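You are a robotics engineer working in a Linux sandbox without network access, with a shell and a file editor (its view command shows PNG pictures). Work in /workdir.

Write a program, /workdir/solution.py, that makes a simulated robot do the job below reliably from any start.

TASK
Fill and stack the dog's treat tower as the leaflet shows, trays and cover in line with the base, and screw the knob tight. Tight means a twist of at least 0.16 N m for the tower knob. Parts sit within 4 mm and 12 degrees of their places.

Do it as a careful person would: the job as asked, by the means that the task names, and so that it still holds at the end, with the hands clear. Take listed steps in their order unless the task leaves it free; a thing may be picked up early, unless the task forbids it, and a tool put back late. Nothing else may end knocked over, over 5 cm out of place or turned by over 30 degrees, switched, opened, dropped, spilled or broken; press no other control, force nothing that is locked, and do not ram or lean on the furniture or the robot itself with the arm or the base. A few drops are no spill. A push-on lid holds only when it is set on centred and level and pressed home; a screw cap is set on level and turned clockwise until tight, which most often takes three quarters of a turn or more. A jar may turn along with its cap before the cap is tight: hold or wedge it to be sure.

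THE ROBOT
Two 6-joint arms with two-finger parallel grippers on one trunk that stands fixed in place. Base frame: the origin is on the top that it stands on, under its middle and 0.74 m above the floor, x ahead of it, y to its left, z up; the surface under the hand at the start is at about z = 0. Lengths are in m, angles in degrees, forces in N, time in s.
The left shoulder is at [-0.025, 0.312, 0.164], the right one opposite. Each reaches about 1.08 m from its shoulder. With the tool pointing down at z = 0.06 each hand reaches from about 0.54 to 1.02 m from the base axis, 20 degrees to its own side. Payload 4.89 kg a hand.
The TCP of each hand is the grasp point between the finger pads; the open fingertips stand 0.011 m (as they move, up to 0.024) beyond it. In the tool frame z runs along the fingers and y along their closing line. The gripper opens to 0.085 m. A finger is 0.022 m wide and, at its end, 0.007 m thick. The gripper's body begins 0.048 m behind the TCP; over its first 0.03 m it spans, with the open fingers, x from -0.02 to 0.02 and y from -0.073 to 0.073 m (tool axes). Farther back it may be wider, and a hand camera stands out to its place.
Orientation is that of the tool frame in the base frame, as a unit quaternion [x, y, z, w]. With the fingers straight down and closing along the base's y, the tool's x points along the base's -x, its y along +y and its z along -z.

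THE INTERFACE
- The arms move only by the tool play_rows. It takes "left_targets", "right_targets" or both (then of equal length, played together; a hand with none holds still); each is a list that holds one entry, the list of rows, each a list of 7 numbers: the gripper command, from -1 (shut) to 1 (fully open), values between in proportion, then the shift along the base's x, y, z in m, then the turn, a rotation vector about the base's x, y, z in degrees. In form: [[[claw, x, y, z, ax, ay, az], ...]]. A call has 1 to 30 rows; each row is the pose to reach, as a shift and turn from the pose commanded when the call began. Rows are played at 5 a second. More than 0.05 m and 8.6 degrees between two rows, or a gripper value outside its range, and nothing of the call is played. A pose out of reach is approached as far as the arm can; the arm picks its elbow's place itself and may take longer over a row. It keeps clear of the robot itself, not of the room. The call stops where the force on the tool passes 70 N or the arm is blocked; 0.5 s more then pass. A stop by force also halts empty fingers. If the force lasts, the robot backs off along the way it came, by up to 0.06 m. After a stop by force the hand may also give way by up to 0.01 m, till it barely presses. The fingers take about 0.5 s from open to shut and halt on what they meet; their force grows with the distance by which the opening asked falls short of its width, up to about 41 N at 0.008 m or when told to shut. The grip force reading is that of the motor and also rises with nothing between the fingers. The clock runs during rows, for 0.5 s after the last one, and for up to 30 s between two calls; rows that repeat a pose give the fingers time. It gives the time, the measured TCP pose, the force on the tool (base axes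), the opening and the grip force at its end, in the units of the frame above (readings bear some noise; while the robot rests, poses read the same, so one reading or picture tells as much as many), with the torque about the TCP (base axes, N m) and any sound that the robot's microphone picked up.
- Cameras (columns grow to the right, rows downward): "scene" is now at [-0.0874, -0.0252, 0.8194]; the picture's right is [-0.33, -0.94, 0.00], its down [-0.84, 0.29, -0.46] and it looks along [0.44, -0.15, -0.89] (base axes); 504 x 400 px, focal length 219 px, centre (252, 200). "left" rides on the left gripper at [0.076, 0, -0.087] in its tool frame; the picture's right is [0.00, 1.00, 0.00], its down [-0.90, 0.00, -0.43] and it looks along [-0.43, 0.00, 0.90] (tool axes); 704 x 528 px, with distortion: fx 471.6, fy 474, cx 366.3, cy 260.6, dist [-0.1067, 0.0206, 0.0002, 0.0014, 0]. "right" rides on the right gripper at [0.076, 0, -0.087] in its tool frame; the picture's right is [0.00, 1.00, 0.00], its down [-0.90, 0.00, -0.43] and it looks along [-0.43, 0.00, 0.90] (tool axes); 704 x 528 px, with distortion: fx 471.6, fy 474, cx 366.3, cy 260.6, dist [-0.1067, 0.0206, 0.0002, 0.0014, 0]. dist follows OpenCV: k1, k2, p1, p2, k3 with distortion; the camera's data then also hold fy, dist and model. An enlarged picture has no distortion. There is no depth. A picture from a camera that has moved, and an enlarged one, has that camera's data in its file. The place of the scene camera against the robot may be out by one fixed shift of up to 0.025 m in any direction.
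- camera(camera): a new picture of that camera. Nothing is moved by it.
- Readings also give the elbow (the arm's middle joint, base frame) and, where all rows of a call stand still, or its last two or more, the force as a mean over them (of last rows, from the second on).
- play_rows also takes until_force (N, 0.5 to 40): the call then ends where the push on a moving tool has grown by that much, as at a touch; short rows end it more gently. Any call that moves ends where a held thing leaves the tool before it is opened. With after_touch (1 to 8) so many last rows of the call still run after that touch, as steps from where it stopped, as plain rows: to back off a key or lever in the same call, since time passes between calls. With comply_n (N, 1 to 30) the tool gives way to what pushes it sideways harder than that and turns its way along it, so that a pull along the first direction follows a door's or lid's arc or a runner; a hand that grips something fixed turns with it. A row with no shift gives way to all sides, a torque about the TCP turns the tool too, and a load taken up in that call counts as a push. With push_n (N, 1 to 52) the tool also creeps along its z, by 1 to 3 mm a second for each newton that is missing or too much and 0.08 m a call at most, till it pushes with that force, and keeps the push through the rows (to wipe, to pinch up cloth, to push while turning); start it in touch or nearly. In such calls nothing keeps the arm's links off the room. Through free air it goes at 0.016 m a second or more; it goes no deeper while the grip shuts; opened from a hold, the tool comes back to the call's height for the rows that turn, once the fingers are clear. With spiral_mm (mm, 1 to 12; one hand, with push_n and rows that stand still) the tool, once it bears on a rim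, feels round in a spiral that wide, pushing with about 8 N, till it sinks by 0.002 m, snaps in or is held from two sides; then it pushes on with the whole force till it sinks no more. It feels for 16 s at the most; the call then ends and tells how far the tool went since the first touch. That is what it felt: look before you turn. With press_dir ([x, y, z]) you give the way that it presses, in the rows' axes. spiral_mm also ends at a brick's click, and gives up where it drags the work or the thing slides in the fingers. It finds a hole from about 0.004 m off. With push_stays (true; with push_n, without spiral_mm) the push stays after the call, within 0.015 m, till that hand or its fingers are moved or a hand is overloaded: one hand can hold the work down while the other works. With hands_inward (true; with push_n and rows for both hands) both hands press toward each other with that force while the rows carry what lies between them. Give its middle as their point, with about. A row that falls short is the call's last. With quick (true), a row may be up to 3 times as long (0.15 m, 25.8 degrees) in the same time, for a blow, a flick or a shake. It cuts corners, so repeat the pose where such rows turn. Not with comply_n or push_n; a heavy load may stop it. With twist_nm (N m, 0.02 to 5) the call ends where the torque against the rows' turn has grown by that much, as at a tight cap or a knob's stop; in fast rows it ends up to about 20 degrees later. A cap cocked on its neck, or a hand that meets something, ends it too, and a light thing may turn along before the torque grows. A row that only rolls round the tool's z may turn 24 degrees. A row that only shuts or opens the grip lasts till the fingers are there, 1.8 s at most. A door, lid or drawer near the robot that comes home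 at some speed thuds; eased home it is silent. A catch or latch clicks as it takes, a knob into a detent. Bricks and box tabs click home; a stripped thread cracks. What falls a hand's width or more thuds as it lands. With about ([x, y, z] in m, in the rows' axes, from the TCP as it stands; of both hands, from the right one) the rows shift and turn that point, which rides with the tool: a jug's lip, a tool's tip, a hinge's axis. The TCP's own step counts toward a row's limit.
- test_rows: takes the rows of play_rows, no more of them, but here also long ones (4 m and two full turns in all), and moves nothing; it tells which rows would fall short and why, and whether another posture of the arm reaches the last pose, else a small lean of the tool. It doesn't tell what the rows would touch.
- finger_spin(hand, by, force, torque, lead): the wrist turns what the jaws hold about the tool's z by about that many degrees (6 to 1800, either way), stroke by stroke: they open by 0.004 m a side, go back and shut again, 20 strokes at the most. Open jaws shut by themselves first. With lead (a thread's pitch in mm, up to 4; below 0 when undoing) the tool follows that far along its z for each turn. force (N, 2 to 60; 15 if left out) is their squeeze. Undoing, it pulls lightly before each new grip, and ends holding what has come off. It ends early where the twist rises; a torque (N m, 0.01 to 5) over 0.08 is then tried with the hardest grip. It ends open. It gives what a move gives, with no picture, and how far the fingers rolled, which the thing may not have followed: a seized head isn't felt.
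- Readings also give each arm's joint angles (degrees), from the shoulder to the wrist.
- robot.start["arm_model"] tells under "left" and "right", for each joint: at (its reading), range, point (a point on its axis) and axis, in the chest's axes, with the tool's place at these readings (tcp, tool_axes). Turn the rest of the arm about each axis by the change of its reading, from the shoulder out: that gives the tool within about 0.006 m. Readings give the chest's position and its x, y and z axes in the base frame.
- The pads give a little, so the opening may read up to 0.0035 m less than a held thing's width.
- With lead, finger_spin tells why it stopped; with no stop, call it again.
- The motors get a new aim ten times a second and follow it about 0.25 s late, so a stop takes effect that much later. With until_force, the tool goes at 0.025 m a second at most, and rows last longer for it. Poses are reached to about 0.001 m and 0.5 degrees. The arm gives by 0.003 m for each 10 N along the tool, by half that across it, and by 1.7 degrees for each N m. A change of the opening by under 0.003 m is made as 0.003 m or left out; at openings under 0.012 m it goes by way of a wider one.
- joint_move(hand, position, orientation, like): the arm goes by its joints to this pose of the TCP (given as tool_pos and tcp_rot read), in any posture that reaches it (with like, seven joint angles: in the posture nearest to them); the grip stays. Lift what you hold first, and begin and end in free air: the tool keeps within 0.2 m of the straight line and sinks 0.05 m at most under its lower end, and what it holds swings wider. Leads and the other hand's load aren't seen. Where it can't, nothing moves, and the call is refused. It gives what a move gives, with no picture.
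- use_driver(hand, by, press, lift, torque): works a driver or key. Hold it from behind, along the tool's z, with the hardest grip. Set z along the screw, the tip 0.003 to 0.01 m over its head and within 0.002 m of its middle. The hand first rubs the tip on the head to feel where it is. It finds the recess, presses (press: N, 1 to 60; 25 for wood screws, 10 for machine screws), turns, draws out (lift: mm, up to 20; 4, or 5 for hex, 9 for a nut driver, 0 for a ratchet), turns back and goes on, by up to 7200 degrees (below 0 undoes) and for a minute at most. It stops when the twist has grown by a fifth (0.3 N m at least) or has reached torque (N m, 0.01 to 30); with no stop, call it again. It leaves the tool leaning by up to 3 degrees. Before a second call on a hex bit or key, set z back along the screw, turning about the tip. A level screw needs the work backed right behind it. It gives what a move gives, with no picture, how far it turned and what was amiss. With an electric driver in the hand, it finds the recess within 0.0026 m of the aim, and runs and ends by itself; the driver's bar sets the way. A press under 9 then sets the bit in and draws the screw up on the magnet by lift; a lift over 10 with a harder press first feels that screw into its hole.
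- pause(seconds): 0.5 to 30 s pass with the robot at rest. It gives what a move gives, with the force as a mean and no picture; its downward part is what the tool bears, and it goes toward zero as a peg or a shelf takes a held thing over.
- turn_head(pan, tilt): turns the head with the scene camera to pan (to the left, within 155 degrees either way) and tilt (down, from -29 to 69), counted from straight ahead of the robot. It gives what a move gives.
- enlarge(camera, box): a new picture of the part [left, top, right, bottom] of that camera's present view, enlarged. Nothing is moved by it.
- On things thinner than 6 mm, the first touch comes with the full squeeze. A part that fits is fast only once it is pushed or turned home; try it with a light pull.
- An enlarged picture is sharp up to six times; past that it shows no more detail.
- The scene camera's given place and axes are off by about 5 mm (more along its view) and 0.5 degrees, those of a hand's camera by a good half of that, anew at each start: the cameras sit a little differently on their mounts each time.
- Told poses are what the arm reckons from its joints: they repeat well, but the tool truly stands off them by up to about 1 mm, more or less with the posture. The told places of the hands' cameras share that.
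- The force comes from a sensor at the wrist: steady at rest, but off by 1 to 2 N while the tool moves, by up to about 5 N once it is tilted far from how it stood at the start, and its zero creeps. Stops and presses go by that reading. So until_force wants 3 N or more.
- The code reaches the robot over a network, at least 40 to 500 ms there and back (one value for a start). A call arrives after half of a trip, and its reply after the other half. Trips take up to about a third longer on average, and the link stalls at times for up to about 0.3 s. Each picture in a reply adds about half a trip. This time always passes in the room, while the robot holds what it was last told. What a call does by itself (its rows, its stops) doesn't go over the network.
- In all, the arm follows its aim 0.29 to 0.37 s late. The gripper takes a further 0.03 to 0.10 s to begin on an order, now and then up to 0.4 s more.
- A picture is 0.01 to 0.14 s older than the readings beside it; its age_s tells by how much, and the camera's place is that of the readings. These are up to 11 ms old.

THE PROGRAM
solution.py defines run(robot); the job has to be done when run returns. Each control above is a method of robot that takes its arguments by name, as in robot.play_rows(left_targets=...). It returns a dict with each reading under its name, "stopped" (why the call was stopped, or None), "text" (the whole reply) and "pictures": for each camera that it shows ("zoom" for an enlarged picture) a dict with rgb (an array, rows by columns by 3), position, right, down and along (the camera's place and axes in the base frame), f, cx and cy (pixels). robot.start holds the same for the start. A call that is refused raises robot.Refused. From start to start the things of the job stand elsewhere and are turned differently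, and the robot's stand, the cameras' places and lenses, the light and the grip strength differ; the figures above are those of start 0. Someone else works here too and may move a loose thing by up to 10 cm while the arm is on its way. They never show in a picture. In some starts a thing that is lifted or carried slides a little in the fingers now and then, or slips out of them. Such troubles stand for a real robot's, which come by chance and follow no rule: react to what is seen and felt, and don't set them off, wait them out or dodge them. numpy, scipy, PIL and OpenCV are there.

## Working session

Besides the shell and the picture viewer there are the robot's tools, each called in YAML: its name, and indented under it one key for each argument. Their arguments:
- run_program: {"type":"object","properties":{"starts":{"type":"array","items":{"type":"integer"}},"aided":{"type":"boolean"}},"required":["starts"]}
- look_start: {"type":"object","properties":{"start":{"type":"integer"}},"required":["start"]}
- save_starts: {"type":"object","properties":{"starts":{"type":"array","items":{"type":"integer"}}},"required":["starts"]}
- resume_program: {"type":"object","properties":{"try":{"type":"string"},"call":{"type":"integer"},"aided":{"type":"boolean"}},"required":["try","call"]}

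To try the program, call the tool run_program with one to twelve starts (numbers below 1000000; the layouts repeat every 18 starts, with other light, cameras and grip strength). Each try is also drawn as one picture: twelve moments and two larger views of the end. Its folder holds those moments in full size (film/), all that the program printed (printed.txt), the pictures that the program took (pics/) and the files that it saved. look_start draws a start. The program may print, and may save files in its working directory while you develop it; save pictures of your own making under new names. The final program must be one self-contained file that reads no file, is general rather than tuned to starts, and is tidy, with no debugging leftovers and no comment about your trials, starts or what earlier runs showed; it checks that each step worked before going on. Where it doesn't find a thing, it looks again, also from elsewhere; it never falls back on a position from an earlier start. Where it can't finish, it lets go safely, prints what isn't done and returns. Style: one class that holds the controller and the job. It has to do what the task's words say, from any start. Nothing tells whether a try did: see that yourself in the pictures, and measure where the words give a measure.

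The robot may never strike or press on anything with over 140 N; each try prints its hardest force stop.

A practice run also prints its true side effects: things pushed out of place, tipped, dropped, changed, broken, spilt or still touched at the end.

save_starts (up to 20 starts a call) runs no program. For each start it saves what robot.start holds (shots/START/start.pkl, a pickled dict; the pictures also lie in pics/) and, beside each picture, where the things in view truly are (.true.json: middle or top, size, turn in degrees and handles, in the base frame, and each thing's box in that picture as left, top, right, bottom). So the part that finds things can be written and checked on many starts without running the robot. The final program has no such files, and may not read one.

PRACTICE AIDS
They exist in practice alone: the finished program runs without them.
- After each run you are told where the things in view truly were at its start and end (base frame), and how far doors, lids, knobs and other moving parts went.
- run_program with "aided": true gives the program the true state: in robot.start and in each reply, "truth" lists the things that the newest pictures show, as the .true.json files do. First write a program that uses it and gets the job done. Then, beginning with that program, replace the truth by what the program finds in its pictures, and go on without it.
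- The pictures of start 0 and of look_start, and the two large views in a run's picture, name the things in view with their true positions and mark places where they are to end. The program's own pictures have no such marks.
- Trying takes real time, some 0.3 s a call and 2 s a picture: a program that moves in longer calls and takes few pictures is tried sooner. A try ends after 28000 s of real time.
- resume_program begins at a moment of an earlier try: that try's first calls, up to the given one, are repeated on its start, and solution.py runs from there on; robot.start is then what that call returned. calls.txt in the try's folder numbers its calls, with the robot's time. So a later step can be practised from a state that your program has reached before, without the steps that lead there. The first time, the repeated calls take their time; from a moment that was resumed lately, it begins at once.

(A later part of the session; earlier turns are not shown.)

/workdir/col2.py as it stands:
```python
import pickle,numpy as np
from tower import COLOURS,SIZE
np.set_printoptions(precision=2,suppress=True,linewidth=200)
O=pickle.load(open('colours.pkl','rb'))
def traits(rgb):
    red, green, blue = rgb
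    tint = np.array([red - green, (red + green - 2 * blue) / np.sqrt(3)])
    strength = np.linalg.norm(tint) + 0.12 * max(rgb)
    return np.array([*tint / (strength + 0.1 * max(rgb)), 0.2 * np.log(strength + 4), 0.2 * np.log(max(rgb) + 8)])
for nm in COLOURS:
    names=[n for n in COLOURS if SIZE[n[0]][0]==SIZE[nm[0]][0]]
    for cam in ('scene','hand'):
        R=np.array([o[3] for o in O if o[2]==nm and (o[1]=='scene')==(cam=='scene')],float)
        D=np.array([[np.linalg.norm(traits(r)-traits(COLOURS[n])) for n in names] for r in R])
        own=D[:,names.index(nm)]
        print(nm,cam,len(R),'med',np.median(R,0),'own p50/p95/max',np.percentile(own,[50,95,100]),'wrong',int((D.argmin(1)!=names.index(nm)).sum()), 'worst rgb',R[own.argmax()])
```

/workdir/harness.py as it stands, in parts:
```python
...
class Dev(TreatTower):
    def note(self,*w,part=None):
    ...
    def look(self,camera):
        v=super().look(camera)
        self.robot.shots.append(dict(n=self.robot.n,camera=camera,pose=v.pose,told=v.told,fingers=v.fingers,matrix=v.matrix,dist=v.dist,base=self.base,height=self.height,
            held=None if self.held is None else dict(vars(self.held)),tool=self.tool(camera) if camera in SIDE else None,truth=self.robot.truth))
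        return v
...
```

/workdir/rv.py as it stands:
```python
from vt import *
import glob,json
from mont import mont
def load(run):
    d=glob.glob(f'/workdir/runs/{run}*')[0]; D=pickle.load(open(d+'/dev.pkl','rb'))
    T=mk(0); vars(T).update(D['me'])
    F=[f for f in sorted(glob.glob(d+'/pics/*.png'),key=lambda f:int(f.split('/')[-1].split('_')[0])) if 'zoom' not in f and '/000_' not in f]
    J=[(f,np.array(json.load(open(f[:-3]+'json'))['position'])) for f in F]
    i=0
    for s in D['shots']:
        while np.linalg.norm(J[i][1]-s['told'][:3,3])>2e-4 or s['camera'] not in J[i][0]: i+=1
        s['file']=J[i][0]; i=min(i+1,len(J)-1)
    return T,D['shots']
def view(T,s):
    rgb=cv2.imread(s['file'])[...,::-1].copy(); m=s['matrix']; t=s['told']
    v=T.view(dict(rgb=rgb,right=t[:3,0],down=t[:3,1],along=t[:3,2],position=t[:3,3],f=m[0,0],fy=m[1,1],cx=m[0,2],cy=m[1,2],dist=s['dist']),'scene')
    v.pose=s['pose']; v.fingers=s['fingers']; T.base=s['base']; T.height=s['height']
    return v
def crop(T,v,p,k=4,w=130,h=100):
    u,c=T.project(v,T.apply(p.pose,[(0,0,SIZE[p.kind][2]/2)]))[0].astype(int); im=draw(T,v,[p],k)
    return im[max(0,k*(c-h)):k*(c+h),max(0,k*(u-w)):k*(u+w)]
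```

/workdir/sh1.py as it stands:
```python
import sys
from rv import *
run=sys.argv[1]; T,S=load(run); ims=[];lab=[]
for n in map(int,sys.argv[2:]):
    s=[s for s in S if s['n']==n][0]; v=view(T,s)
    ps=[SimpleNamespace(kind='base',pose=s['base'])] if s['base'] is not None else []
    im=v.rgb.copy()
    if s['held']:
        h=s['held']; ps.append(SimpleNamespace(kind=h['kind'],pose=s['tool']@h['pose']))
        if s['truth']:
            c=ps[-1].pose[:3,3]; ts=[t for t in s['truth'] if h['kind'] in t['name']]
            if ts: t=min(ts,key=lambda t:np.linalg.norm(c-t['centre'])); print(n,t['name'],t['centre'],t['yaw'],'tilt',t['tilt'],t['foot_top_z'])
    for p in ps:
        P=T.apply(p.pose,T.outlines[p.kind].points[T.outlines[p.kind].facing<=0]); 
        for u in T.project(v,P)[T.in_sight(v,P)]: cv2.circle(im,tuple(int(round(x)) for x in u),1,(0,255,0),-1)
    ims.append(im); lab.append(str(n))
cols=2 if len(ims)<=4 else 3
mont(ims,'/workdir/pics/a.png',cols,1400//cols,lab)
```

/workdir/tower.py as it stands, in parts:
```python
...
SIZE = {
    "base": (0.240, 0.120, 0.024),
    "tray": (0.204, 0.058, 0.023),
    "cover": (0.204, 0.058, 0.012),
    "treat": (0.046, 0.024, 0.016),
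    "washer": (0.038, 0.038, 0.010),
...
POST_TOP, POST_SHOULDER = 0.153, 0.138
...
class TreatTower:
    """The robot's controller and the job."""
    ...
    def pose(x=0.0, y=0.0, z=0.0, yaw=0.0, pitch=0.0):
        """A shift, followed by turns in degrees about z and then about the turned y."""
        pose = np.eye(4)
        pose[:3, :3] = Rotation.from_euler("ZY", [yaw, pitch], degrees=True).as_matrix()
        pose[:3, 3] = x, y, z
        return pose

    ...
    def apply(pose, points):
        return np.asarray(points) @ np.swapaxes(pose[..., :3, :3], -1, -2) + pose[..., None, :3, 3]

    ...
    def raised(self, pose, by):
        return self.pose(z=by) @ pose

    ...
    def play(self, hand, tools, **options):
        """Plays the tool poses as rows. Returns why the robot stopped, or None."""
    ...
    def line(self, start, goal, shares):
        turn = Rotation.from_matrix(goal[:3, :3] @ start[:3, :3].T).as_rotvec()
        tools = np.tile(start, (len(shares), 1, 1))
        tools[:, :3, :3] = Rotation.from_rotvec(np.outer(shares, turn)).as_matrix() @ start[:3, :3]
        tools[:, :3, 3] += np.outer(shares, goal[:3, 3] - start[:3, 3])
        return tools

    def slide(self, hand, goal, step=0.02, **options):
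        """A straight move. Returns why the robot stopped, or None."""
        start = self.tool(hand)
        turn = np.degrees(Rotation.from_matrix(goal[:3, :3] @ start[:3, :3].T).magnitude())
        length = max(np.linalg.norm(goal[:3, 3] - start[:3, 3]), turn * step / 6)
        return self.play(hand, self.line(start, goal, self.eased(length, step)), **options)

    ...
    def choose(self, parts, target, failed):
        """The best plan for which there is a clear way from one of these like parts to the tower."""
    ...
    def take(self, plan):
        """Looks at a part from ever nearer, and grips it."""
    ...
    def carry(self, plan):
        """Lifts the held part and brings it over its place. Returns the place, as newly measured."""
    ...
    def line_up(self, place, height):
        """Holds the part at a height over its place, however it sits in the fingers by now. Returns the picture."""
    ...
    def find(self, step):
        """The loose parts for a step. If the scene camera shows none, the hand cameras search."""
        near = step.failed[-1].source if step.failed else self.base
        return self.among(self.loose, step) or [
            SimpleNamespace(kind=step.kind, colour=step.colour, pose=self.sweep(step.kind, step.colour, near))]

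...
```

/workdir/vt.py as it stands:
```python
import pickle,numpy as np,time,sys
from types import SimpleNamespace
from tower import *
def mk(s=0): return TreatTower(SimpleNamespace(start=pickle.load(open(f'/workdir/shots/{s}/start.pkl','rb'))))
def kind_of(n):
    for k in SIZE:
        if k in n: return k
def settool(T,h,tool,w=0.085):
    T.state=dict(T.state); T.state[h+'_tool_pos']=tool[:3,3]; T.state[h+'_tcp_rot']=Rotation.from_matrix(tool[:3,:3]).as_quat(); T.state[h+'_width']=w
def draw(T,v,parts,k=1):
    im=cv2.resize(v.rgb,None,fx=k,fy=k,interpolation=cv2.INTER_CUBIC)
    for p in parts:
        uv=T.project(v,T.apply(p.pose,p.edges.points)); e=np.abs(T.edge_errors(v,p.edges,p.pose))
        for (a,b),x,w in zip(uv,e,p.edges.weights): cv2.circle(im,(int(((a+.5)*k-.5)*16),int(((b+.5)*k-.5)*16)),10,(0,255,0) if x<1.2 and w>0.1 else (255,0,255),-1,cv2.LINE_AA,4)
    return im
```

```bash
cd /workdir; cut -c1-230 runs/018_start7/log.txt | tail -40; echo; cut -c1-230 runs/019_start7/log.txt | tail -42; grep -h spin runs/02[01]*/log.txt | cut -c1-130
```

```text
376 651s c1 lower stopped in row 12  [ 0.1 -0.   7.2] [0.6, 0.3, 0.9]
376 651s c1 touch [332.6 122.8 178.5] [0.6, 0.3, 0.9] [-0.01, -0.07, 0.02] 0.04 | stopped in row 12 (left hand): the force on the tool changed by as much as was asked; the commanded pose now lies on the row's line, as far along as
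377 651s c1     [('r base', [0.333, 0.122, 0.077], -92.0, 0), (' cover', [0.333, 0.122, 0.122], -93.0, 0), ('washer', [0.333, 0.122, 0.133], 173.0, 0), ('r knob', [0.333, 0.122, 0.164], 44.0, 0)]
377 651s c1 ['stopped', 'text', 'time_s', 'left_tool_pos', 'left_tcp_rot', 'left_contact_force', 'left_ft_torque', 'left_width', 'left_gripper_force', 'left_joint angles', 'left_elbow', 'right_tool_pos', 'right_tcp_rot', 'right_co
378 720s c1 spin [332.2 123.2 174.1] [0.2, 0.5, 1.0] [-0.09, 0.04, 0.0] 0.06 | None | [('fingers rolled', 1170.0), ('strokes', 7)]
379 720s c1     [('r base', [0.333, 0.122, 0.077], -92.0, 0), (' cover', [0.333, 0.122, 0.122], -93.0, 0), ('washer', [0.333, 0.122, 0.133], 173.0, 0), ('r knob', [0.333, 0.122, 0.158], -47.0, 0)]
380 783s c1 spin [332.  123.3 171.1] [0.3, 0.2, 0.8] [-0.03, 0.04, 0.0] 0.06 | None | [('fingers rolled', 900.0), ('strokes', 6)]
381 783s c1     [('r base', [0.333, 0.123, 0.077], -92.0, 0), (' cover', [0.333, 0.122, 0.122], -93.0, 0), ('washer', [0.333, 0.122, 0.133], 173.0, 0), ('r knob', [0.333, 0.123, 0.154], 133.0, 0)]
382 807s c1 spin [332.2 123.7 171.2] [0.2, 0.3, 1.2] [-0.05, 0.03, 0.0] 0.06 | the twist at the wrist rose to the torque asked for | [('fingers rolled', 61.0), ('strokes', 3)]
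383 807s c1     [('r base', [0.333, 0.123, 0.077], -92.0, 0), (' cover', [0.333, 0.123, 0.122], -93.0, 0), ('washer', [0.333, 0.123, 0.133], 173.0, 0), ('r knob', [0.333, 0.123, 0.153], 57.0, 0)]
384 819s c1 q0.16 [332.3 123.7 171.6] [-0.1, -0.1, 0.7] [0.0, -0.01, 0.0] 0.06 | the twist at the wrist rose to the torque asked for | [('fingers rolled', 0.0), ('strokes', 2)]
384 819s c1 , -0.0, 0.1638] ; chest axes: [[1.0, 0.0, 0.0], [0.0, 1.0, 0.0], [0.0, 0.0, 1.0]] ; head pan, tilt: [-0.1, 62.0] ; fingers rolled: 0.0 ; strokes: 2 ; stopped: the twist at the wrist rose to the torque asked for
385 819s c1     [('r base', [0.333, 0.123, 0.077], -92.0, 0), (' cover', [0.333, 0.123, 0.122], -93.0, 0), ('washer', [0.333, 0.123, 0.133], 173.0, 0), ('r knob', [0.333, 0.123, 0.153], 54.0, 0)]
386 831s c1 q0.20 [332.5 123.9 171.9] [0.3, 0.3, 1.1] [-0.05, 0.04, -0.01] 0.06 | the twist at the wrist rose to the torque asked for | [('fingers rolled', 0.0), ('strokes', 2)]
386 831s c1 , -0.0, 0.1638] ; chest axes: [[1.0, 0.0, 0.0], [0.0, 1.0, 0.0], [0.0, 0.0, 1.0]] ; head pan, tilt: [-0.1, 62.0] ; fingers rolled: 0.0 ; strokes: 2 ; stopped: the twist at the wrist rose to the torque asked for
387 831s c1     [('r base', [0.333, 0.123, 0.077], -92.0, 0), (' cover', [0.333, 0.123, 0.122], -93.0, 0), ('washer', [0.333, 0.123, 0.133], 173.0, 0), ('r knob', [0.333, 0.123, 0.153], 51.0, 0)]
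388 843s c1 q0.25 [332.6 123.9 172.2] [0.1, -0.1, 0.8] [0.01, 0.02, 0.0] 0.06 | the twist at the wrist rose to the torque asked for | [('fingers rolled', 0.0), ('strokes', 2)]
388 843s c1 , -0.0, 0.1638] ; chest axes: [[1.0, 0.0, 0.0], [0.0, 1.0, 0.0], [0.0, 0.0, 1.0]] ; head pan, tilt: [-0.1, 62.0] ; fingers rolled: 0.0 ; strokes: 2 ; stopped: the twist at the wrist rose to the torque asked for
389 843s c1     [('r base', [0.333, 0.123, 0.077], -92.0, 0), (' cover', [0.333, 0.123, 0.122], -93.0, 0), ('washer', [0.333, 0.123, 0.133], 173.0, 0), ('r knob', [0.333, 0.123, 0.153], 47.0, 0)]
390 856s c1 q0.30 [332.4 124.  172.7] [0.2, 0.2, 1.3] [-0.04, 0.01, 0.0] 0.06 | the twist at the wrist rose to the torque asked for | [('fingers rolled', 1.0), ('strokes', 2)]
390 856s c1 , -0.0, 0.1638] ; chest axes: [[1.0, 0.0, 0.0], [0.0, 1.0, 0.0], [0.0, 0.0, 1.0]] ; head pan, tilt: [-0.1, 62.0] ; fingers rolled: 1.0 ; strokes: 2 ; stopped: the twist at the wrist rose to the torque asked for
391 856s c1     [('r base', [0.333, 0.123, 0.077], -92.0, 0), (' cover', [0.333, 0.123, 0.122], -93.0, 0), ('washer', [0.334, 0.123, 0.133], 173.0, 0), ('r knob', [0.333, 0.123, 0.153], 46.0, 0)]
392 870s c1 q0.40 [332.7 124.2 173.2] [0.1, -0.3, 0.8] [0.04, 0.0, 0.0] 0.06 | the twist at the wrist rose to the torque asked for | [('fingers rolled', 18.0), ('strokes', 2)]
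392 870s c1  -0.0, 0.1638] ; chest axes: [[1.0, 0.0, 0.0], [0.0, 1.0, 0.0], [0.0, 0.0, 1.0]] ; head pan, tilt: [-0.1, 62.0] ; fingers rolled: 18.0 ; strokes: 2 ; stopped: the twist at the wrist rose to the torque asked for
393 870s c1     [('r base', [0.333, 0.123, 0.077], -92.0, 0), (' cover', [0.333, 0.123, 0.122], -92.0, 0), ('washer', [0.333, 0.123, 0.133], 173.0, 0), ('r knob', [0.333, 0.123, 0.153], 45.0, 0)]
394 882s c1 q0.50 [332.1 124.9 173.2] [-0.6, 0.1, 1.2] [-0.03, -0.08, -0.01] 0.06 | the twist at the wrist rose to the torque asked for | [('fingers rolled', 0.0), ('strokes', 2)]
394 882s c1 , -0.0, 0.1638] ; chest axes: [[1.0, 0.0, 0.0], [0.0, 1.0, 0.0], [0.0, 0.0, 1.0]] ; head pan, tilt: [-0.1, 62.0] ; fingers rolled: 0.0 ; strokes: 2 ; stopped: the twist at the wrist rose to the torque asked for
395 882s c1     [('r base', [0.332, 0.123, 0.077], -94.0, 0), (' cover', [0.332, 0.123, 0.122], -94.0, 0), ('washer', [0.333, 0.123, 0.133], 171.0, 0), ('r knob', [0.332, 0.123, 0.153], 43.0, 0)]
396 895s c1 q0.70 [331.6 125.4 173.6] [0.8, 0.2, 1.1] [-0.04, 0.11, -0.01] 0.06 | the twist at the wrist rose to the torque asked for | [('fingers rolled', 1.0), ('strokes', 2)]
396 895s c1 , -0.0, 0.1638] ; chest axes: [[1.0, 0.0, 0.0], [0.0, 1.0, 0.0], [0.0, 0.0, 1.0]] ; head pan, tilt: [-0.1, 62.0] ; fingers rolled: 1.0 ; strokes: 2 ; stopped: the twist at the wrist rose to the torque asked for
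397 895s c1     [('r base', [0.332, 0.124, 0.077], -95.0, 0), (' cover', [0.332, 0.124, 0.122], -95.0, 0), ('washer', [0.332, 0.123, 0.133], 170.0, 0), ('r knob', [0.332, 0.124, 0.153], 41.0, 0)]
398 907s c1 q1.00 [331.1 125.9 174. ] [0.1, -0.4, 1.3] [0.05, 0.01, 0.01] 0.06 | the twist at the wrist rose to the torque asked for | [('fingers rolled', 0.0), ('strokes', 2)]
398 907s c1 , -0.0, 0.1638] ; chest axes: [[1.0, 0.0, 0.0], [0.0, 1.0, 0.0], [0.0, 0.0, 1.0]] ; head pan, tilt: [-0.1, 62.0] ; fingers rolled: 0.0 ; strokes: 2 ; stopped: the twist at the wrist rose to the torque asked for
399 907s c1     [('r base', [0.331, 0.124, 0.077], -97.0, 0), (' cover', [0.331, 0.124, 0.122], -97.0, 0), ('washer', [0.331, 0.124, 0.133], 169.0, 0), ('r knob', [0.331, 0.124, 0.153], 39.0, 0)]

376 651s c0 lower stopped in row 12  [ 0.1 -0.   7.2] [0.6, 0.3, 0.9]
376 651s c0 touch [332.6 122.8 178.5] [0.6, 0.3, 0.9] [-0.01, -0.07, 0.02] 0.04 | stopped in row 12 (left hand): the force on the tool changed by as much as was asked; the commanded pose now lies on the row's line, as far along as
377 651s c1     [('r base', [0.333, 0.122, 0.077], -92.0, 0), (' cover', [0.333, 0.122, 0.122], -93.0, 0), ('washer', [0.333, 0.122, 0.133], 173.0, 0), ('r knob', [0.333, 0.122, 0.164], 44.0, 0)]
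378 722s c1 spin [332.5 123.3 173.2] [-0.4, 0.0, 1.0] [-0.01, -0.05, 0.02] 0.06 | None | [('fingers rolled', 1170.0), ('strokes', 7)]
379 722s c1     [('r base', [0.333, 0.122, 0.077], -92.0, 0), (' cover', [0.333, 0.122, 0.122], -93.0, 0), ('washer', [0.333, 0.122, 0.133], 173.0, 0), ('r knob', [0.333, 0.122, 0.158], -46.0, 0)]
380 790s c1 spin [331.8 123.4 170.5] [-0.2, 0.0, 0.9] [0.0, -0.03, 0.0] 0.06 | None | [('fingers rolled', 900.0), ('strokes', 6)]
381 790s c1     [('r base', [0.333, 0.123, 0.077], -92.0, 0), (' cover', [0.333, 0.122, 0.122], -93.0, 0), ('washer', [0.333, 0.123, 0.133], 173.0, 0), ('r knob', [0.333, 0.123, 0.154], 134.0, 0)]
382 814s c1 spin [332.  123.4 170.6] [-0.3, 0.1, 0.9] [-0.04, -0.04, 0.0] 0.06 | the twist at the wrist rose to the torque asked for | [('fingers rolled', 62.0), ('strokes', 3)]
383 814s c1     [('r base', [0.333, 0.123, 0.077], -92.0, 0), (' cover', [0.333, 0.123, 0.122], -93.0, 0), ('washer', [0.333, 0.123, 0.133], 173.0, 0), ('r knob', [0.333, 0.123, 0.153], 61.0, 0)]
384 816s c1 grip [332.1 123.4 170.8] [-0.1, 0.2, 1.1] [-0.03, -0.02, 0.0] 0.04 | None | []
385 816s c1     [('r base', [0.333, 0.123, 0.077], -92.0, 0), (' cover', [0.333, 0.123, 0.122], -93.0, 0), ('washer', [0.333, 0.123, 0.133], 173.0, 0), ('r knob', [0.333, 0.123, 0.153], 61.0, 0)]
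386 817s c1 a 3 2.9 [0.01, -0.01, 0.2] [-0.3, -0.4, 0.7] None []
387 818s c1 a 6 5.8 [-0.02, 0.0, 0.2] [-0.1, -0.1, 0.6] None []
388 818s c1     [('r base', [0.333, 0.123, 0.077], -92.0, 0), (' cover', [0.333, 0.123, 0.122], -93.0, 0), ('washer', [0.333, 0.123, 0.133], 173.0, 0), ('r knob', [0.333, 0.123, 0.153], 55.0, 0)]
389 820s c1 a 9 9.1 [-0.03, -0.01, 0.26] [-0.3, 0.0, 1.1] None []
390 821s c1 a 12 11.9 [-0.03, 0.04, 0.18] [0.3, -0.1, 0.8] None []
391 821s c1     [('r base', [0.333, 0.123, 0.077], -92.0, 0), (' cover', [0.333, 0.123, 0.122], -93.0, 0), ('washer', [0.333, 0.123, 0.133], 173.0, 0), ('r knob', [0.333, 0.123, 0.153], 50.0, 0)]
392 822s c1 a 15 15.1 [0.04, -0.04, 0.29] [-0.3, -0.5, 1.4] None []
393 824s c1 a 18 17.7 [-0.02, -0.06, 0.29] [-0.6, -0.2, 1.0] None []
394 824s c1     [('r base', [0.333, 0.123, 0.077], -92.0, 0), (' cover', [0.333, 0.123, 0.122], -93.0, 0), ('washer', [0.333, 0.123, 0.133], 173.0, 0), ('r knob', [0.333, 0.123, 0.153], 44.0, 0)]
395 825s c1 a 21 20.7 [-0.04, 0.0, 0.59] [-0.2, 0.2, 0.9] None []
396 826s c1 a 24 24.1 [-0.02, 0.01, 0.44] [-0.1, 0.1, 0.9] None []
397 826s c1     [('r base', [0.333, 0.123, 0.077], -92.0, 0), (' cover', [0.333, 0.123, 0.122], -93.0, 0), ('washer', [0.333, 0.123, 0.133], 173.0, 0), ('r knob', [0.333, 0.123, 0.153], 44.0, 0)]
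398 828s c1 a 27 27.2 [-0.04, 0.12, 0.35] [0.1, -0.2, 1.2] None []
399 829s c1 a 30 30.0 [0.01, 0.03, 0.3] [0.2, 0.1, 1.0] None []
400 829s c1     [('r base', [0.333, 0.123, 0.077], -92.0, 0), (' cover', [0.333, 0.123, 0.122], -93.0, 0), ('washer', [0.333, 0.123, 0.133], 173.0, 0), ('r knob', [0.333, 0.123, 0.153], 44.0, 0)]
401 830s c1 a 33 33.5 [-0.02, 0.11, 0.17] [-0.8, 0.1, 1.7] None []
402 832s c1 a 36 36.0 [-0.04, 0.0, 0.1] [0.7, -1.2, 1.3] None []
403 832s c1     [('r base', [0.333, 0.123, 0.077], -92.0, 0), (' cover', [0.333, 0.123, 0.122], -93.0, 0), ('washer', [0.333, 0.123, 0.133], 173.0, 0), ('r knob', [0.333, 0.123, 0.153], 44.0, 0)]
404 834s c1 a 39 39.2 [-0.02, 0.06, -0.01] [0.7, 0.1, 1.1] None []
405 835s c1 a 42 41.2 [-0.05, 0.03, 0.35] [0.2, 0.3, 1.0] None []
406 835s c1     [('r base', [0.333, 0.123, 0.077], -92.0, 0), (' cover', [0.333, 0.123, 0.122], -93.0, 0), ('washer', [0.333, 0.123, 0.133], 173.0, 0), ('r knob', [0.333, 0.123, 0.153], 44.0, 0)]
407 836s c1 a 45 43.6 [-0.01, 0.1, 1.11] [-2.6, -0.5, 1.4] None []
408 838s c1 a 48 48.6 [0.05, 0.13, 1.0] [-4.3, -0.4, 1.3] None []
409 838s c1     [('r base', [0.333, 0.123, 0.077], -92.0, 0), (' cover', [0.333, 0.123, 0.122], -93.0, 0), ('washer', [0.333, 0.123, 0.133], 172.0, 0), ('r knob', [0.333, 0.123, 0.153], 43.0, 0)]
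410 840s c1 open [332.  122.7 170.6] [0.1, -0.2, 0.6] [0.03, 0.02, -0.01] 0.06 | None | []
411 840s c1     [('r base', [0.333, 0.123, 0.077], -92.0, 0), (' cover', [0.333, 0.123, 0.122], -93.0, 0), ('washer', [0.333, 0.123, 0.133], 172.0, 0), ('r knob', [0.333, 0.123, 0.153], 44.0, 0)]
532 1139s c195 spin None 540.00 [ 237.  -121.5  176.4]
538 1212s c195 spin None 970.00 [ 236.5 -121.4  174. ]
539 1281s c195 spin the twist at the wrist rose to the torque asked for 639.00 [ 237.  -121.7  173.1]
540 1293s c195 spin the twist at the wrist rose to the torque asked for 0.00 [ 237.1 -121.4  173.6]
361 734s c75 spin None 540.00 [184.1 102.6 177.4]
367 809s c75 spin None 1010.00 [184.  102.8 172.1]
368 872s c75 spin the twist at the wrist rose to the torque asked for 627.00 [183.5 102.8 170.2]
369 885s c75 spin the twist at the wrist rose to the torque asked for 4.00 [183.3 102.7 170.8]
420 829s c97 spin None 540.00 [257.   83.1 177.1]
426 902s c97 spin None 910.00 [257.7  82.9 172.8]
427 964s c97 spin the twist at the wrist rose to the torque asked for 663.00 [257.3  83.8 169.9]
428 977s c97 spin the twist at the wrist rose to the torque asked for 5.00 [257.2  83.8 170.3]
407 868s c105 spin None 540.00 [295.4  36.9 177.1]
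413 940s c105 spin None 920.00 [295.9  37.  172.5]
414 1009s c105 spin the twist at the wrist rose to the torque asked for 721.00 [295.5  37.8 170.5]
415 1022s c105 spin the twist at the wrist rose to the torque asked for 0.00 [295.6  37.8 171. ]
394 795s c111 spin None 540.00 [218.6 -95.7 176.8]
400 869s c111 spin None 1030.00 [218.6 -95.4 172.3]
401 928s c111 spin the twist at the wrist rose to the torque asked for 592.00 [218.8 -95.6 170. ]
402 941s c111 spin the twist at the wrist rose to the torque asked for 0.00 [219.1 -96.  170.3]
385 788s c109 spin None 540.00 [245.9 156.5 177.9]
391 860s c110 spin None 950.00 [245.4 156.9 175.6]
392 943s c110 spin the twist at the wrist rose to the torque asked for 766.00 [244.9 157.  172.6]
393 956s c110 spin the twist at the wrist rose to the torque asked for 0.00 [244.7 157.7 173.1]
494 1008s c176 spin None 540.00 [ 184.1 -122.5  177.2]
500 1080s c176 spin None 1020.00 [ 183.8 -121.5  172.8]
501 1139s c177 spin the twist at the wrist rose to the torque asked for 596.00 [ 184.4 -121.5  170.4]
502 1153s c177 spin the twist at the wrist rose to the torque asked for 18.00 [ 184.3 -121.6  171.2]
475 1075s c171 spin None 540.00 [208.1   4.5 176.3]
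481 1149s c172 spin None 1010.00 [207.7   3.9 173.4]
482 1209s c172 spin the twist at the wrist rose to the torque asked for 605.00 [207.6   3.8 172.3]
483 1222s c172 spin the twist at the wrist rose to the torque asked for 13.00 [207.5   3.7 173.1]
455 981s c143 spin None 540.00 [ 312.4 -120.1  176.5]
461 1053s c144 spin None 940.00 [ 312.3 -120.2  174.4]
462 1122s c144 spin the twist at the wrist rose to the torque asked for 656.00 [ 312.1 -120.8  172.1]
463 1134s c144 spin the twist at the wrist rose to the torque asked for 0.00 [ 312.  -120.8  172.5]
```

```bash
cd /workdir; cat > sl.py <<'EOF'
# true slides of held parts: the true middle in the part's nominal frame, for each picture with a held part
import sys,glob,pickle
from vt import *
np.set_printoptions(precision=1,suppress=True,linewidth=200)
for d in sorted(sum([glob.glob(f'runs/{r}*') for r in sys.argv[1:]],[])):
    D=pickle.load(open(d+'/dev.pkl','rb')); first=None;key=None
    for s in D['shots']:
        h=s['held']
        if not h or not s['truth'] or s['tool'] is None: continue
        ts=[t for t in s['truth'] if h['kind'] in t['name']]
        if not ts: continue
        k=(h['kind'],h['colour'],tuple(h['source'][:3,3]))
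        if k!=key: key=k; nominal=h['pose']; first=None
        P=s['tool']@nominal; c=TreatTower.apply(P,[(0,0,SIZE[h['kind']][2]/2)])[0]
        t=min(ts,key=lambda t:np.linalg.norm(c-t['centre']))
        e=(np.array(t['centre'])-c)@P[:3,:3]*1e3
        if first is None: first=e
        if np.abs(e).max()>2.8 or abs(e[2])>1.5 or t['tilt']>2: print(d[5:],s['n'],h['colour'],h['kind'],e,'tilt',t['tilt'],'adopted',(np.linalg.inv(nominal)@h['pose'])[:3,3]*1e3)
EOF
python sl.py 017 020 021
```

```text
017_start7 107 beige treat [-0.1  0.2 -0.2] tilt 7 adopted [ 1.7 -0.3 -3.5]
017_start7 109 beige treat [-0.8  0.1  0.4] tilt 7 adopted [ 1.7 -0.3 -3.5]
017_start7 151 yellow tray [ 0.5  0.8 -1.7] tilt 1 adopted [ 0.7 -0.4 -1.3]
017_start7 189 red treat [-0.4  0.3 -0.1] tilt 3 adopted [ 2.6 -0.3 -3.9]
017_start7 191 red treat [-0.3  0.7 -0.1] tilt 3 adopted [ 2.6 -0.3 -3.9]
017_start7 194 red treat [ 0.7 -0.1 -0.3] tilt 5 adopted [ 4.7 -0.2 -5.5]
017_start7 235 green treat [-0.8  0.4 -0.6] tilt 3 adopted [ 4.2 -0.5 -4.5]
017_start7 256 green treat [-0.   1.1  0.3] tilt 4 adopted [ 5.   0.4 -4.8]
017_start7 313 brown treat [0.6 0.7 0.7] tilt 3 adopted [ 2.1 -0.5 -1.9]
017_start7 315 brown treat [0.  0.5 1.1] tilt 3 adopted [ 2.1 -0.5 -1.9]
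017_start7 318 brown treat [0.5 0.8 0.2] tilt 3 adopted [ 2.3 -0.2 -2.1]
020_start0 85 blue tray [ 4.3  1.  -0.1] tilt 0 adopted [0. 0. 0.]
020_start0 87 blue tray [ 4.3  0.7 -0.2] tilt 8 adopted [ 0.9  1.  -1.5]
020_start0 90 blue tray [3.6 0.3 0.2] tilt 8 adopted [ 0.9  1.  -1.5]
020_start0 92 blue tray [3.4 0.9 0.1] tilt 4 adopted [ 3.1  1.5 -1.9]
020_start0 94 blue tray [3.8 1.1 1.2] tilt 3 adopted [ 3.1  1.5 -1.9]
020_start5 284 green treat [-2.9 -0.2  0.9] tilt 0 adopted [-0.  0.  0.]
020_start9 349 white washer [  4.2  -0.4 -19.5] tilt 0 adopted [0. 0. 0.]
021_start10 296 teal tray [ 2.3  0.1 -5. ] tilt 4 adopted [0. 0. 0.]
021_start10 298 teal tray [ 1.6 -0.3 -5.4] tilt 0 adopted [ 0.8  1.  -4.6]
021_start3 372 orange cover [-1.6  0.7  7.2] tilt 7 adopted [0. 0. 0.]
021_start6 207 red treat [ 0.4 -1.2 -0.9] tilt 3 adopted [0. 0. 0.]
021_start6 210 red treat [-0.3 -0.9 -0.6] tilt 4 adopted [0. 0. 0.]
021_start6 226 red treat [  -8.7  -22.3 -116.3] tilt 0 adopted [0. 0. 0.]
021_start6 261 red treat [  11.5    3.5 -114.7] tilt 0 adopted [0. 0. 0.]
021_start6 339 green treat [ 1.9 -0.9  1.5] tilt 0 adopted [-0.  0.  0.]
021_start8 85 blue tray [-1.4  0.3 -4.3] tilt 4 adopted [-0.  0.  0.]
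021_start8 88 blue tray [-0.8  0.6 -5.2] tilt 4 adopted [-0.  0.  0.]
021_start8 90 blue tray [-1.5  0.  -5. ] tilt 0 adopted [-0.6  1.  -4.5]
021_start8 207 purple tray [-0.1 -0.5 -3.7] tilt 3 adopted [0. 0. 0.]
021_start8 210 purple tray [-0.9  0.2 -3.7] tilt 3 adopted [0. 0. 0.]
021_start8 268 teal tray [ 2.3 -0.  -1.7] tilt 0 adopted [0. 0. 0.]
021_start8 287 brown treat [ 1.2 -0.5 -1.6] tilt 0 adopted [0. 0. 0.]
```

```bash
cd /workdir; cat > by.py <<'EOF'
import sys,glob,pickle
for d in sorted(sum([glob.glob(f'runs/{r}*') for r in sys.argv[1:]],[])):
    D=pickle.load(open(d+'/dev.pkl','rb')); last=None; out=[]
    for s in D['shots']:
        for t in s['truth'] or []:
            if 'base' in t['name']:
                k=(t['centre'][0],t['centre'][1],t['yaw'])
                if last is None or abs(k[0]-last[0])>0.0015 or abs(k[1]-last[1])>0.0015 or abs(k[2]-last[2])>1.5: out.append((s['n'],k)); last=k
    print(d[5:],out,[ (t['yaw'],t['centre'][2]) for t in D['shots'][-1]['truth'] if 'knob' in t['name'] or 'base' in t['name']])
EOF
python by.py 020 021; python sh1.py 021_start6 26 50 207 210
```

```text
020_start0 [(8, (0.237, -0.122, 38.0))] [(37.0, 0.077), (-98.0, 0.153)]
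020_start11 [(8, (0.185, 0.103, -180.0)), (372, (0.183, 0.104, -180.0))] [(-180.0, 0.077), (-134.0, 0.153)]
020_start5 [(7, (0.258, 0.083, -91.0))] [(-91.0, 0.077), (-89.0, 0.153)]
020_start9 [(8, (0.296, 0.036, -82.0)), (418, (0.295, 0.038, -82.0))] [(-82.0, 0.077), (-128.0, 0.153)]
021_start1 [(7, (0.261, -0.03, -85.0))] [(-85.0, 0.077), (-170.0, 0.014)]
021_start10 [(8, (0.219, -0.095, -166.0))] [(-166.0, 0.077), (-30.0, 0.153)]
021_start12 [(7, (0.246, 0.156, -128.0)), (396, (0.245, 0.158, -135.0))] [(-135.0, 0.077), (29.0, 0.153)]
021_start2 [(8, (0.322, -0.061, -92.0))] [(-92.0, 0.077), (-149.0, 0.014)]
021_start3 [(6, (0.184, -0.122, 171.0))] [(171.0, 0.077), (126.0, 0.153)]
021_start4 [(8, (0.34, 0.05, -98.0))] [(-98.0, 0.077), (44.0, 0.014)]
021_start6 [(7, (0.209, 0.004, 11.0))] [(10.0, 0.077), (-78.0, 0.153)]
021_start8 [(6, (0.312, -0.121, -85.0))] [(-85.0, 0.077), (-83.0, 0.153)]
207 red bone treat [0.202, -0.008, 0.185] -172.0 tilt 3 [0.176, 0.195]
210 red bone treat [0.151, -0.008, 0.089] -171.0 tilt 4 [0.08, 0.099]
```

View /workdir/pics/a.png

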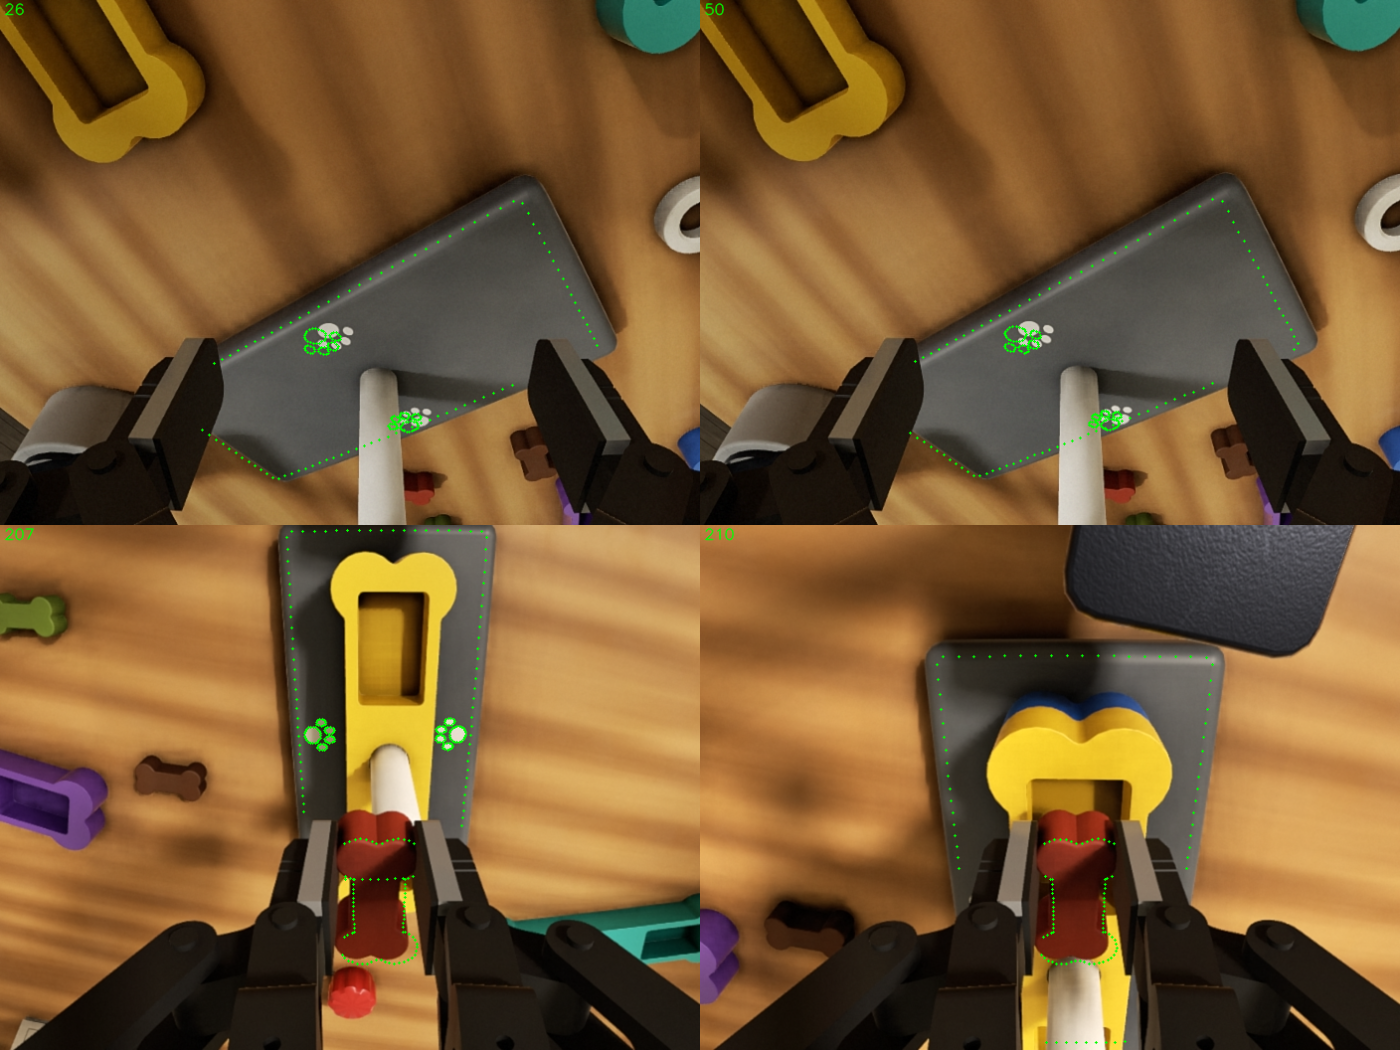

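```bash
cd /workdir
grep -n SNAP runs/021_start3/log.txt | head -2
cat > exp2.py <<'EOF'
import sys; sys.path.insert(0,'/workdir')
import harness
from harness import *
def resumed(T):
    R=T.robot; step=T.todo[0]; T.height=step.place[2,3]+SIZE[step.kind][2]
    plan=T.choose(T.find(step),T.base@step.place,[]); T.take(plan); place=T.carry(plan); h=T.hand; held=T.held
    T.line_up(place,POST_TOP+0.008-place[2,3])
    def tool(dx,dy,z): return T.raised(place@T.pose(dx,dy),z-place[2,3])@np.linalg.inv(held.pose)
    def tru():
        T.look(h); return [(t['name'][-9:],t['centre'],t['tilt']) for t in R.truth if any(k in t['name'] for k in('base','blue'))]
    T.note('start',tru())
    for mode in ({},{'comply_n':2},):
      for dx,dy in ((0,0),(1.5,0),(-1.5,0),(0,1.5),(0,-1.5),(3,0),(-3,0),(0,3),(0,-3)):
        T.slide(h,tool(dx/1e3,dy/1e3,0.142))
        goal=tool(dx/1e3,dy/1e3,0.124); a=T.tool(h)
        try: st=T.play(h,T.line(a,goal,np.linspace(0,1,19)[1:]),until_force=5,**mode)
        except R.Refused as e: T.note('refused',e); break
        d=np.linalg.inv(place)@T.tool(h)@held.pose
        T.note(mode,dx,dy,(st or '')[:18],'at',d[:2,3]*1e3,'z %.1f'%((d[2,3]+place[2,3])*1e3),Rotation.from_matrix(d[:3,:3]).as_rotvec(degrees=True),T.state[h+'_contact_force'],T.state[h+'_ft_torque'],tru())
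        T.slide(h,T.raised(T.tool(h),0.142-d[2,3]-place[2,3]),0.004)
harness.Dev.resumed=resumed
EOF
cp exp2.py solution.py
```

```text
19:66 99s c48 SNAP blue tray
31:87 174s c50 SNAP beige treat
```

```bash
cd /workdir; echo "021_start3 66" > resume.txt; cat resume.txt
```

```text
021_start3 66
```

resume_program:
  try: "021_start3"
  call: 66
  aided: true

```text
start 3: the program ran to its end; ended at 227 s after 89 calls; force stops 0; side effects: tower blue is still touched; picture: runs/022_start3/film.png
truly, at the start (base frame, m): tower base middle [0.184, -0.122, 0.077], turned 171.0 degrees; blue swing tray middle [0.342, -0.469, 0.012], turned -94.0 degrees; beige bone treat middle [0.364, -0.301, 0.008], turned -14.0 degrees; yellow swing tray middle [0.143, 0.091, 0.012], turned -87.0 degrees; red bone treat middle [0.462, -0.13, 0.008], turned -5.0 degrees; red bone treat middle [0.508, -0.455, 0.008], turned 87.0 degrees; green bone treat middle [0.448, -0.325, 0.008], turned -179.0 degrees; green bone treat middle [0.365, -0.18, 0.008], turned 89.0 degrees; teal swing tray middle [0.331, 0.118, 0.012], turned -96.0 degrees; brown bone treat middle [0.416, -0.475, 0.008], turned -115.0 degrees; brown bone treat middle [0.509, -0.571, 0.008], turned 86.0 degrees; orange tower cover middle [0.471, 0.144, 0.006], turned -97.0 degrees; thick washer middle [0.425, -0.018, 0.005], turned 43.0 degrees; tower knob middle [0.388, -0.097, 0.014], turned 116.0 degrees; leaflet middle [0.647, -0.027, 0.133], turned -88.0 degrees
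truly, at the end (base frame, m): tower base middle [0.184, -0.122, 0.077], turned 171.0 degrees; blue swing tray middle [0.185, -0.124, 0.153], turned -9.0 degrees; beige bone treat middle [0.169, -0.303, 0.008], turned 9.0 degrees; beige bone treat middle [0.364, -0.301, 0.008], turned -14.0 degrees; yellow swing tray middle [0.143, 0.091, 0.012], turned -87.0 degrees; red bone treat middle [0.462, -0.13, 0.008], turned -5.0 degrees; red bone treat middle [0.508, -0.455, 0.008], turned 87.0 degrees; purple swing tray middle [0.244, -0.428, 0.012], turned -88.0 degrees; green bone treat middle [0.448, -0.325, 0.008], turned -179.0 degrees; green bone treat middle [0.365, -0.18, 0.008], turned 89.0 degrees; teal swing tray middle [0.331, 0.118, 0.012], turned -96.0 degrees; brown bone treat middle [0.416, -0.475, 0.008], turned -115.0 degrees; brown bone treat middle [0.509, -0.571, 0.008], turned 86.0 degrees; orange tower cover middle [0.471, 0.144, 0.006], turned -97.0 degrees; thick washer middle [0.425, -0.018, 0.005], turned 43.0 degrees; tower knob middle [0.388, -0.097, 0.014], turned 116.0 degrees
```

```bash
cd /workdir; cut -c1-260 runs/022_start3/log.txt; cat runs/022_start3/printed.txt
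```

```text
66 0s c1 plan blue tray ('right', -0.054, -24.0, 0.02, 0.016)
69 110s c1 seen [-2.1 -2.3  0. ] -0.40 | err [ 0.7  0.9 -0.4] 0.3
71 112s c1 seen [0.9 0.  0.1] 0.03 | err [ 0.7 -0.  -0.3] 0.3
72 115s c1 lower  [-0.5  0.8 -0. ] [0.6, 0.7, -0.5]
73 115s c1 seen [-0.4 -0.1  0.1] 0.01 | err [ 0.7  0.4 -0.2] 0.3
74 117s c1 grip 45.20 23.70
76 119s c1 hold 0.92 1 1.10 [-0.9  0.2  0.1] [-0.   0.2 -0. ] | err [0.5 1.7 0.4] -0.0
79 127s c2 base [ 0.2 -0.  -0. ] -0.01 | err [ 1.1  0.4 -0.5] 0.1
82 130s c2 hold 0.89 1 3.20 [0.9 0.8 0.1] [ 0.   0.  -0.1] | err [0.6 1.1 1. ] -0.0
83 130s c2 start [('ower base', [0.184, -0.122, 0.077], 0), ('wing tray', [0.185, -0.122, 0.172], 0)]
86 134s c2 {} 0 0 stopped in row 8 ( at [0.  0.2] z 136.0 [-0.2  0.3 -0. ] [-0.4, -0.4, -0.7] [0.08, 0.02, 0.03] [('ower base', [0.184, -0.122, 0.077], 0), ('wing tray', [0.186, -0.122, 0.147], 1)]
90 138s c2 {} 1.50 0 stopped in row 8 ( at [ 0.7 -0.1] z 136.9 [-0.3 -0.2 -0.2] [-1.4, -0.6, -0.3] [0.05, -0.02, 0.01] [('ower base', [0.184, -0.122, 0.077], 0), ('wing tray', [0.186, -0.122, 0.148], 0)]
94 146s c2 {} -1.50 0  at [-1.3 -0.3] z 124.2 [0.1 0.2 0. ] [-0.9, -1.0, -0.8] [0.08, -0.08, 0.03] [('ower base', [0.184, -0.122, 0.077], 0), ('wing tray', [0.184, -0.122, 0.135], 0)]
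98 151s c2 {} 0 1.50 stopped in row 9 ( at [-0.3  0.8] z 136.9 [-0.1 -0.3 -0.4] [-0.4, -0.5, -0.7] [0.07, 0.02, 0.03] [('ower base', [0.184, -0.122, 0.077], 0), ('wing tray', [0.185, -0.121, 0.148], 0)]
102 158s c2 {} 0 -1.50  at [-0.7 -0.8] z 124.9 [-0.2  0.3  0.2] [-0.5, -0.7, -0.5] [0.12, 0.06, 0.05] [('ower base', [0.184, -0.122, 0.077], 0), ('wing tray', [0.185, -0.123, 0.136], 0)]
106 164s c2 {} 3 0 stopped in row 7 ( at [ 2.4 -0.2] z 138.5 [-0.  -0.1 -0.3] [-1.3, -0.6, 0.2] [0.1, 0.05, 0.02] [('ower base', [0.184, -0.122, 0.077], 0), ('wing tray', [0.188, -0.122, 0.15], 0)]
110 169s c2 {} -3 0 stopped in row 11  at [-2.  -0.7] z 134.7 [ 0.2 -0.2 -0.3] [2.7, -1.7, -1.4] [0.11, -0.06, 0.05] [('ower base', [0.184, -0.122, 0.077], 0), ('wing tray', [0.184, -0.122, 0.146], 0)]
114 174s c2 {} 0 3 stopped in row 7 ( at [0.3 2.7] z 138.2 [-0.4 -0.3  0. ] [-1.2, -1.4, -0.1] [0.05, -0.04, -0.01] [('ower base', [0.184, -0.122, 0.077], 0), ('wing tray', [0.186, -0.119, 0.149], 1)]
118 179s c2 {} 0 -3 stopped in row 11  at [-0.6 -1.2] z 135.0 [0.3 0.2 0.3] [-1.8, 0.5, -0.1] [0.14, -0.01, 0.11] [('ower base', [0.184, -0.122, 0.077], 0), ('wing tray', [0.185, -0.123, 0.146], 0)]
122 184s c2 {'comply_n': 2} 0 0 stopped in row 10  at [ 0.  -0.2] z 136.0 [-0.3 -0.4 -0.4] [-0.7, -1.0, -1.1] [0.14, -0.05, 0.07] [('ower base', [0.184, -0.122, 0.077], 0), ('wing tray', [0.185, -0.122, 0.147], 1)]
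126 189s c2 {'comply_n': 2} 1.50 0 stopped in row 7 ( at [1.8 0.6] z 138.2 [ 0.1 -0.2  0. ] [-1.7, 0.0, -0.5] [0.0, -0.05, -0.01] [('ower base', [0.184, -0.122, 0.077], 0), ('wing tray', [0.187, -0.121, 0.149], 0)]
130 196s c2 {'comply_n': 2} -1.50 0  at [-1.5 -0.2] z 124.3 [ 0.1  0.  -0.2] [1.2, -2.8, 0.3] [0.05, -0.07, -0.05] [('ower base', [0.184, -0.122, 0.077], 0), ('wing tray', [0.184, -0.122, 0.135], 0)]
134 201s c2 {'comply_n': 2} 0 1.50 stopped in row 9 ( at [-0.5  0.9] z 136.3 [-0.  -0.2 -0.2] [-2.1, -1.7, 0.3] [0.13, -0.09, 0.04] [('ower base', [0.184, -0.122, 0.077], 0), ('wing tray', [0.185, -0.121, 0.147], 0)]
138 206s c2 {'comply_n': 2} 0 -1.50 stopped in row 10  at [-0.2 -1.1] z 134.4 [-0.   0.   0.2] [-0.8, -0.6, -0.9] [0.1, 0.04, 0.04] [('ower base', [0.184, -0.122, 0.077], 0), ('wing tray', [0.185, -0.123, 0.145], 0)]
142 211s c2 {'comply_n': 2} 3 0 stopped in row 6 ( at [2.6 0.8] z 138.7 [-0.  -0.1  0.2] [-1.8, -0.6, -0.1] [0.08, -0.03, 0.02] [('ower base', [0.184, -0.122, 0.077], 0), ('wing tray', [0.188, -0.121, 0.15], 0)]
146 216s c2 {'comply_n': 2} -3 0 stopped in row 10  at [-2.1 -0.5] z 134.9 [-0.1 -0.5 -0.4] [-0.2, -0.8, 0.0] [0.08, -0.06, 0.03] [('ower base', [0.184, -0.122, 0.077], 0), ('wing tray', [0.183, -0.122, 0.146], 1)]
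150 221s c2 {'comply_n': 2} 0 3 stopped in row 7 ( at [0.2 2.4] z 138.5 [-0.2 -0.5 -0.4] [-0.6, -0.4, -0.9] [0.06, -0.02, 0.03] [('ower base', [0.184, -0.122, 0.077], 0), ('wing tray', [0.186, -0.12, 0.149], 1)]
154 226s c2 {'comply_n': 2} 0 -3 stopped in row 10  at [-0.7 -1.7] z 135.2 [ 0.3 -0.1  0.3] [-0.9, -0.1, 0.4] [0.14, 0.0, 0.1] [('ower base', [0.184, -0.122, 0.077], 0), ('wing tray', [0.185, -0.123, 0.146], 0)]
```

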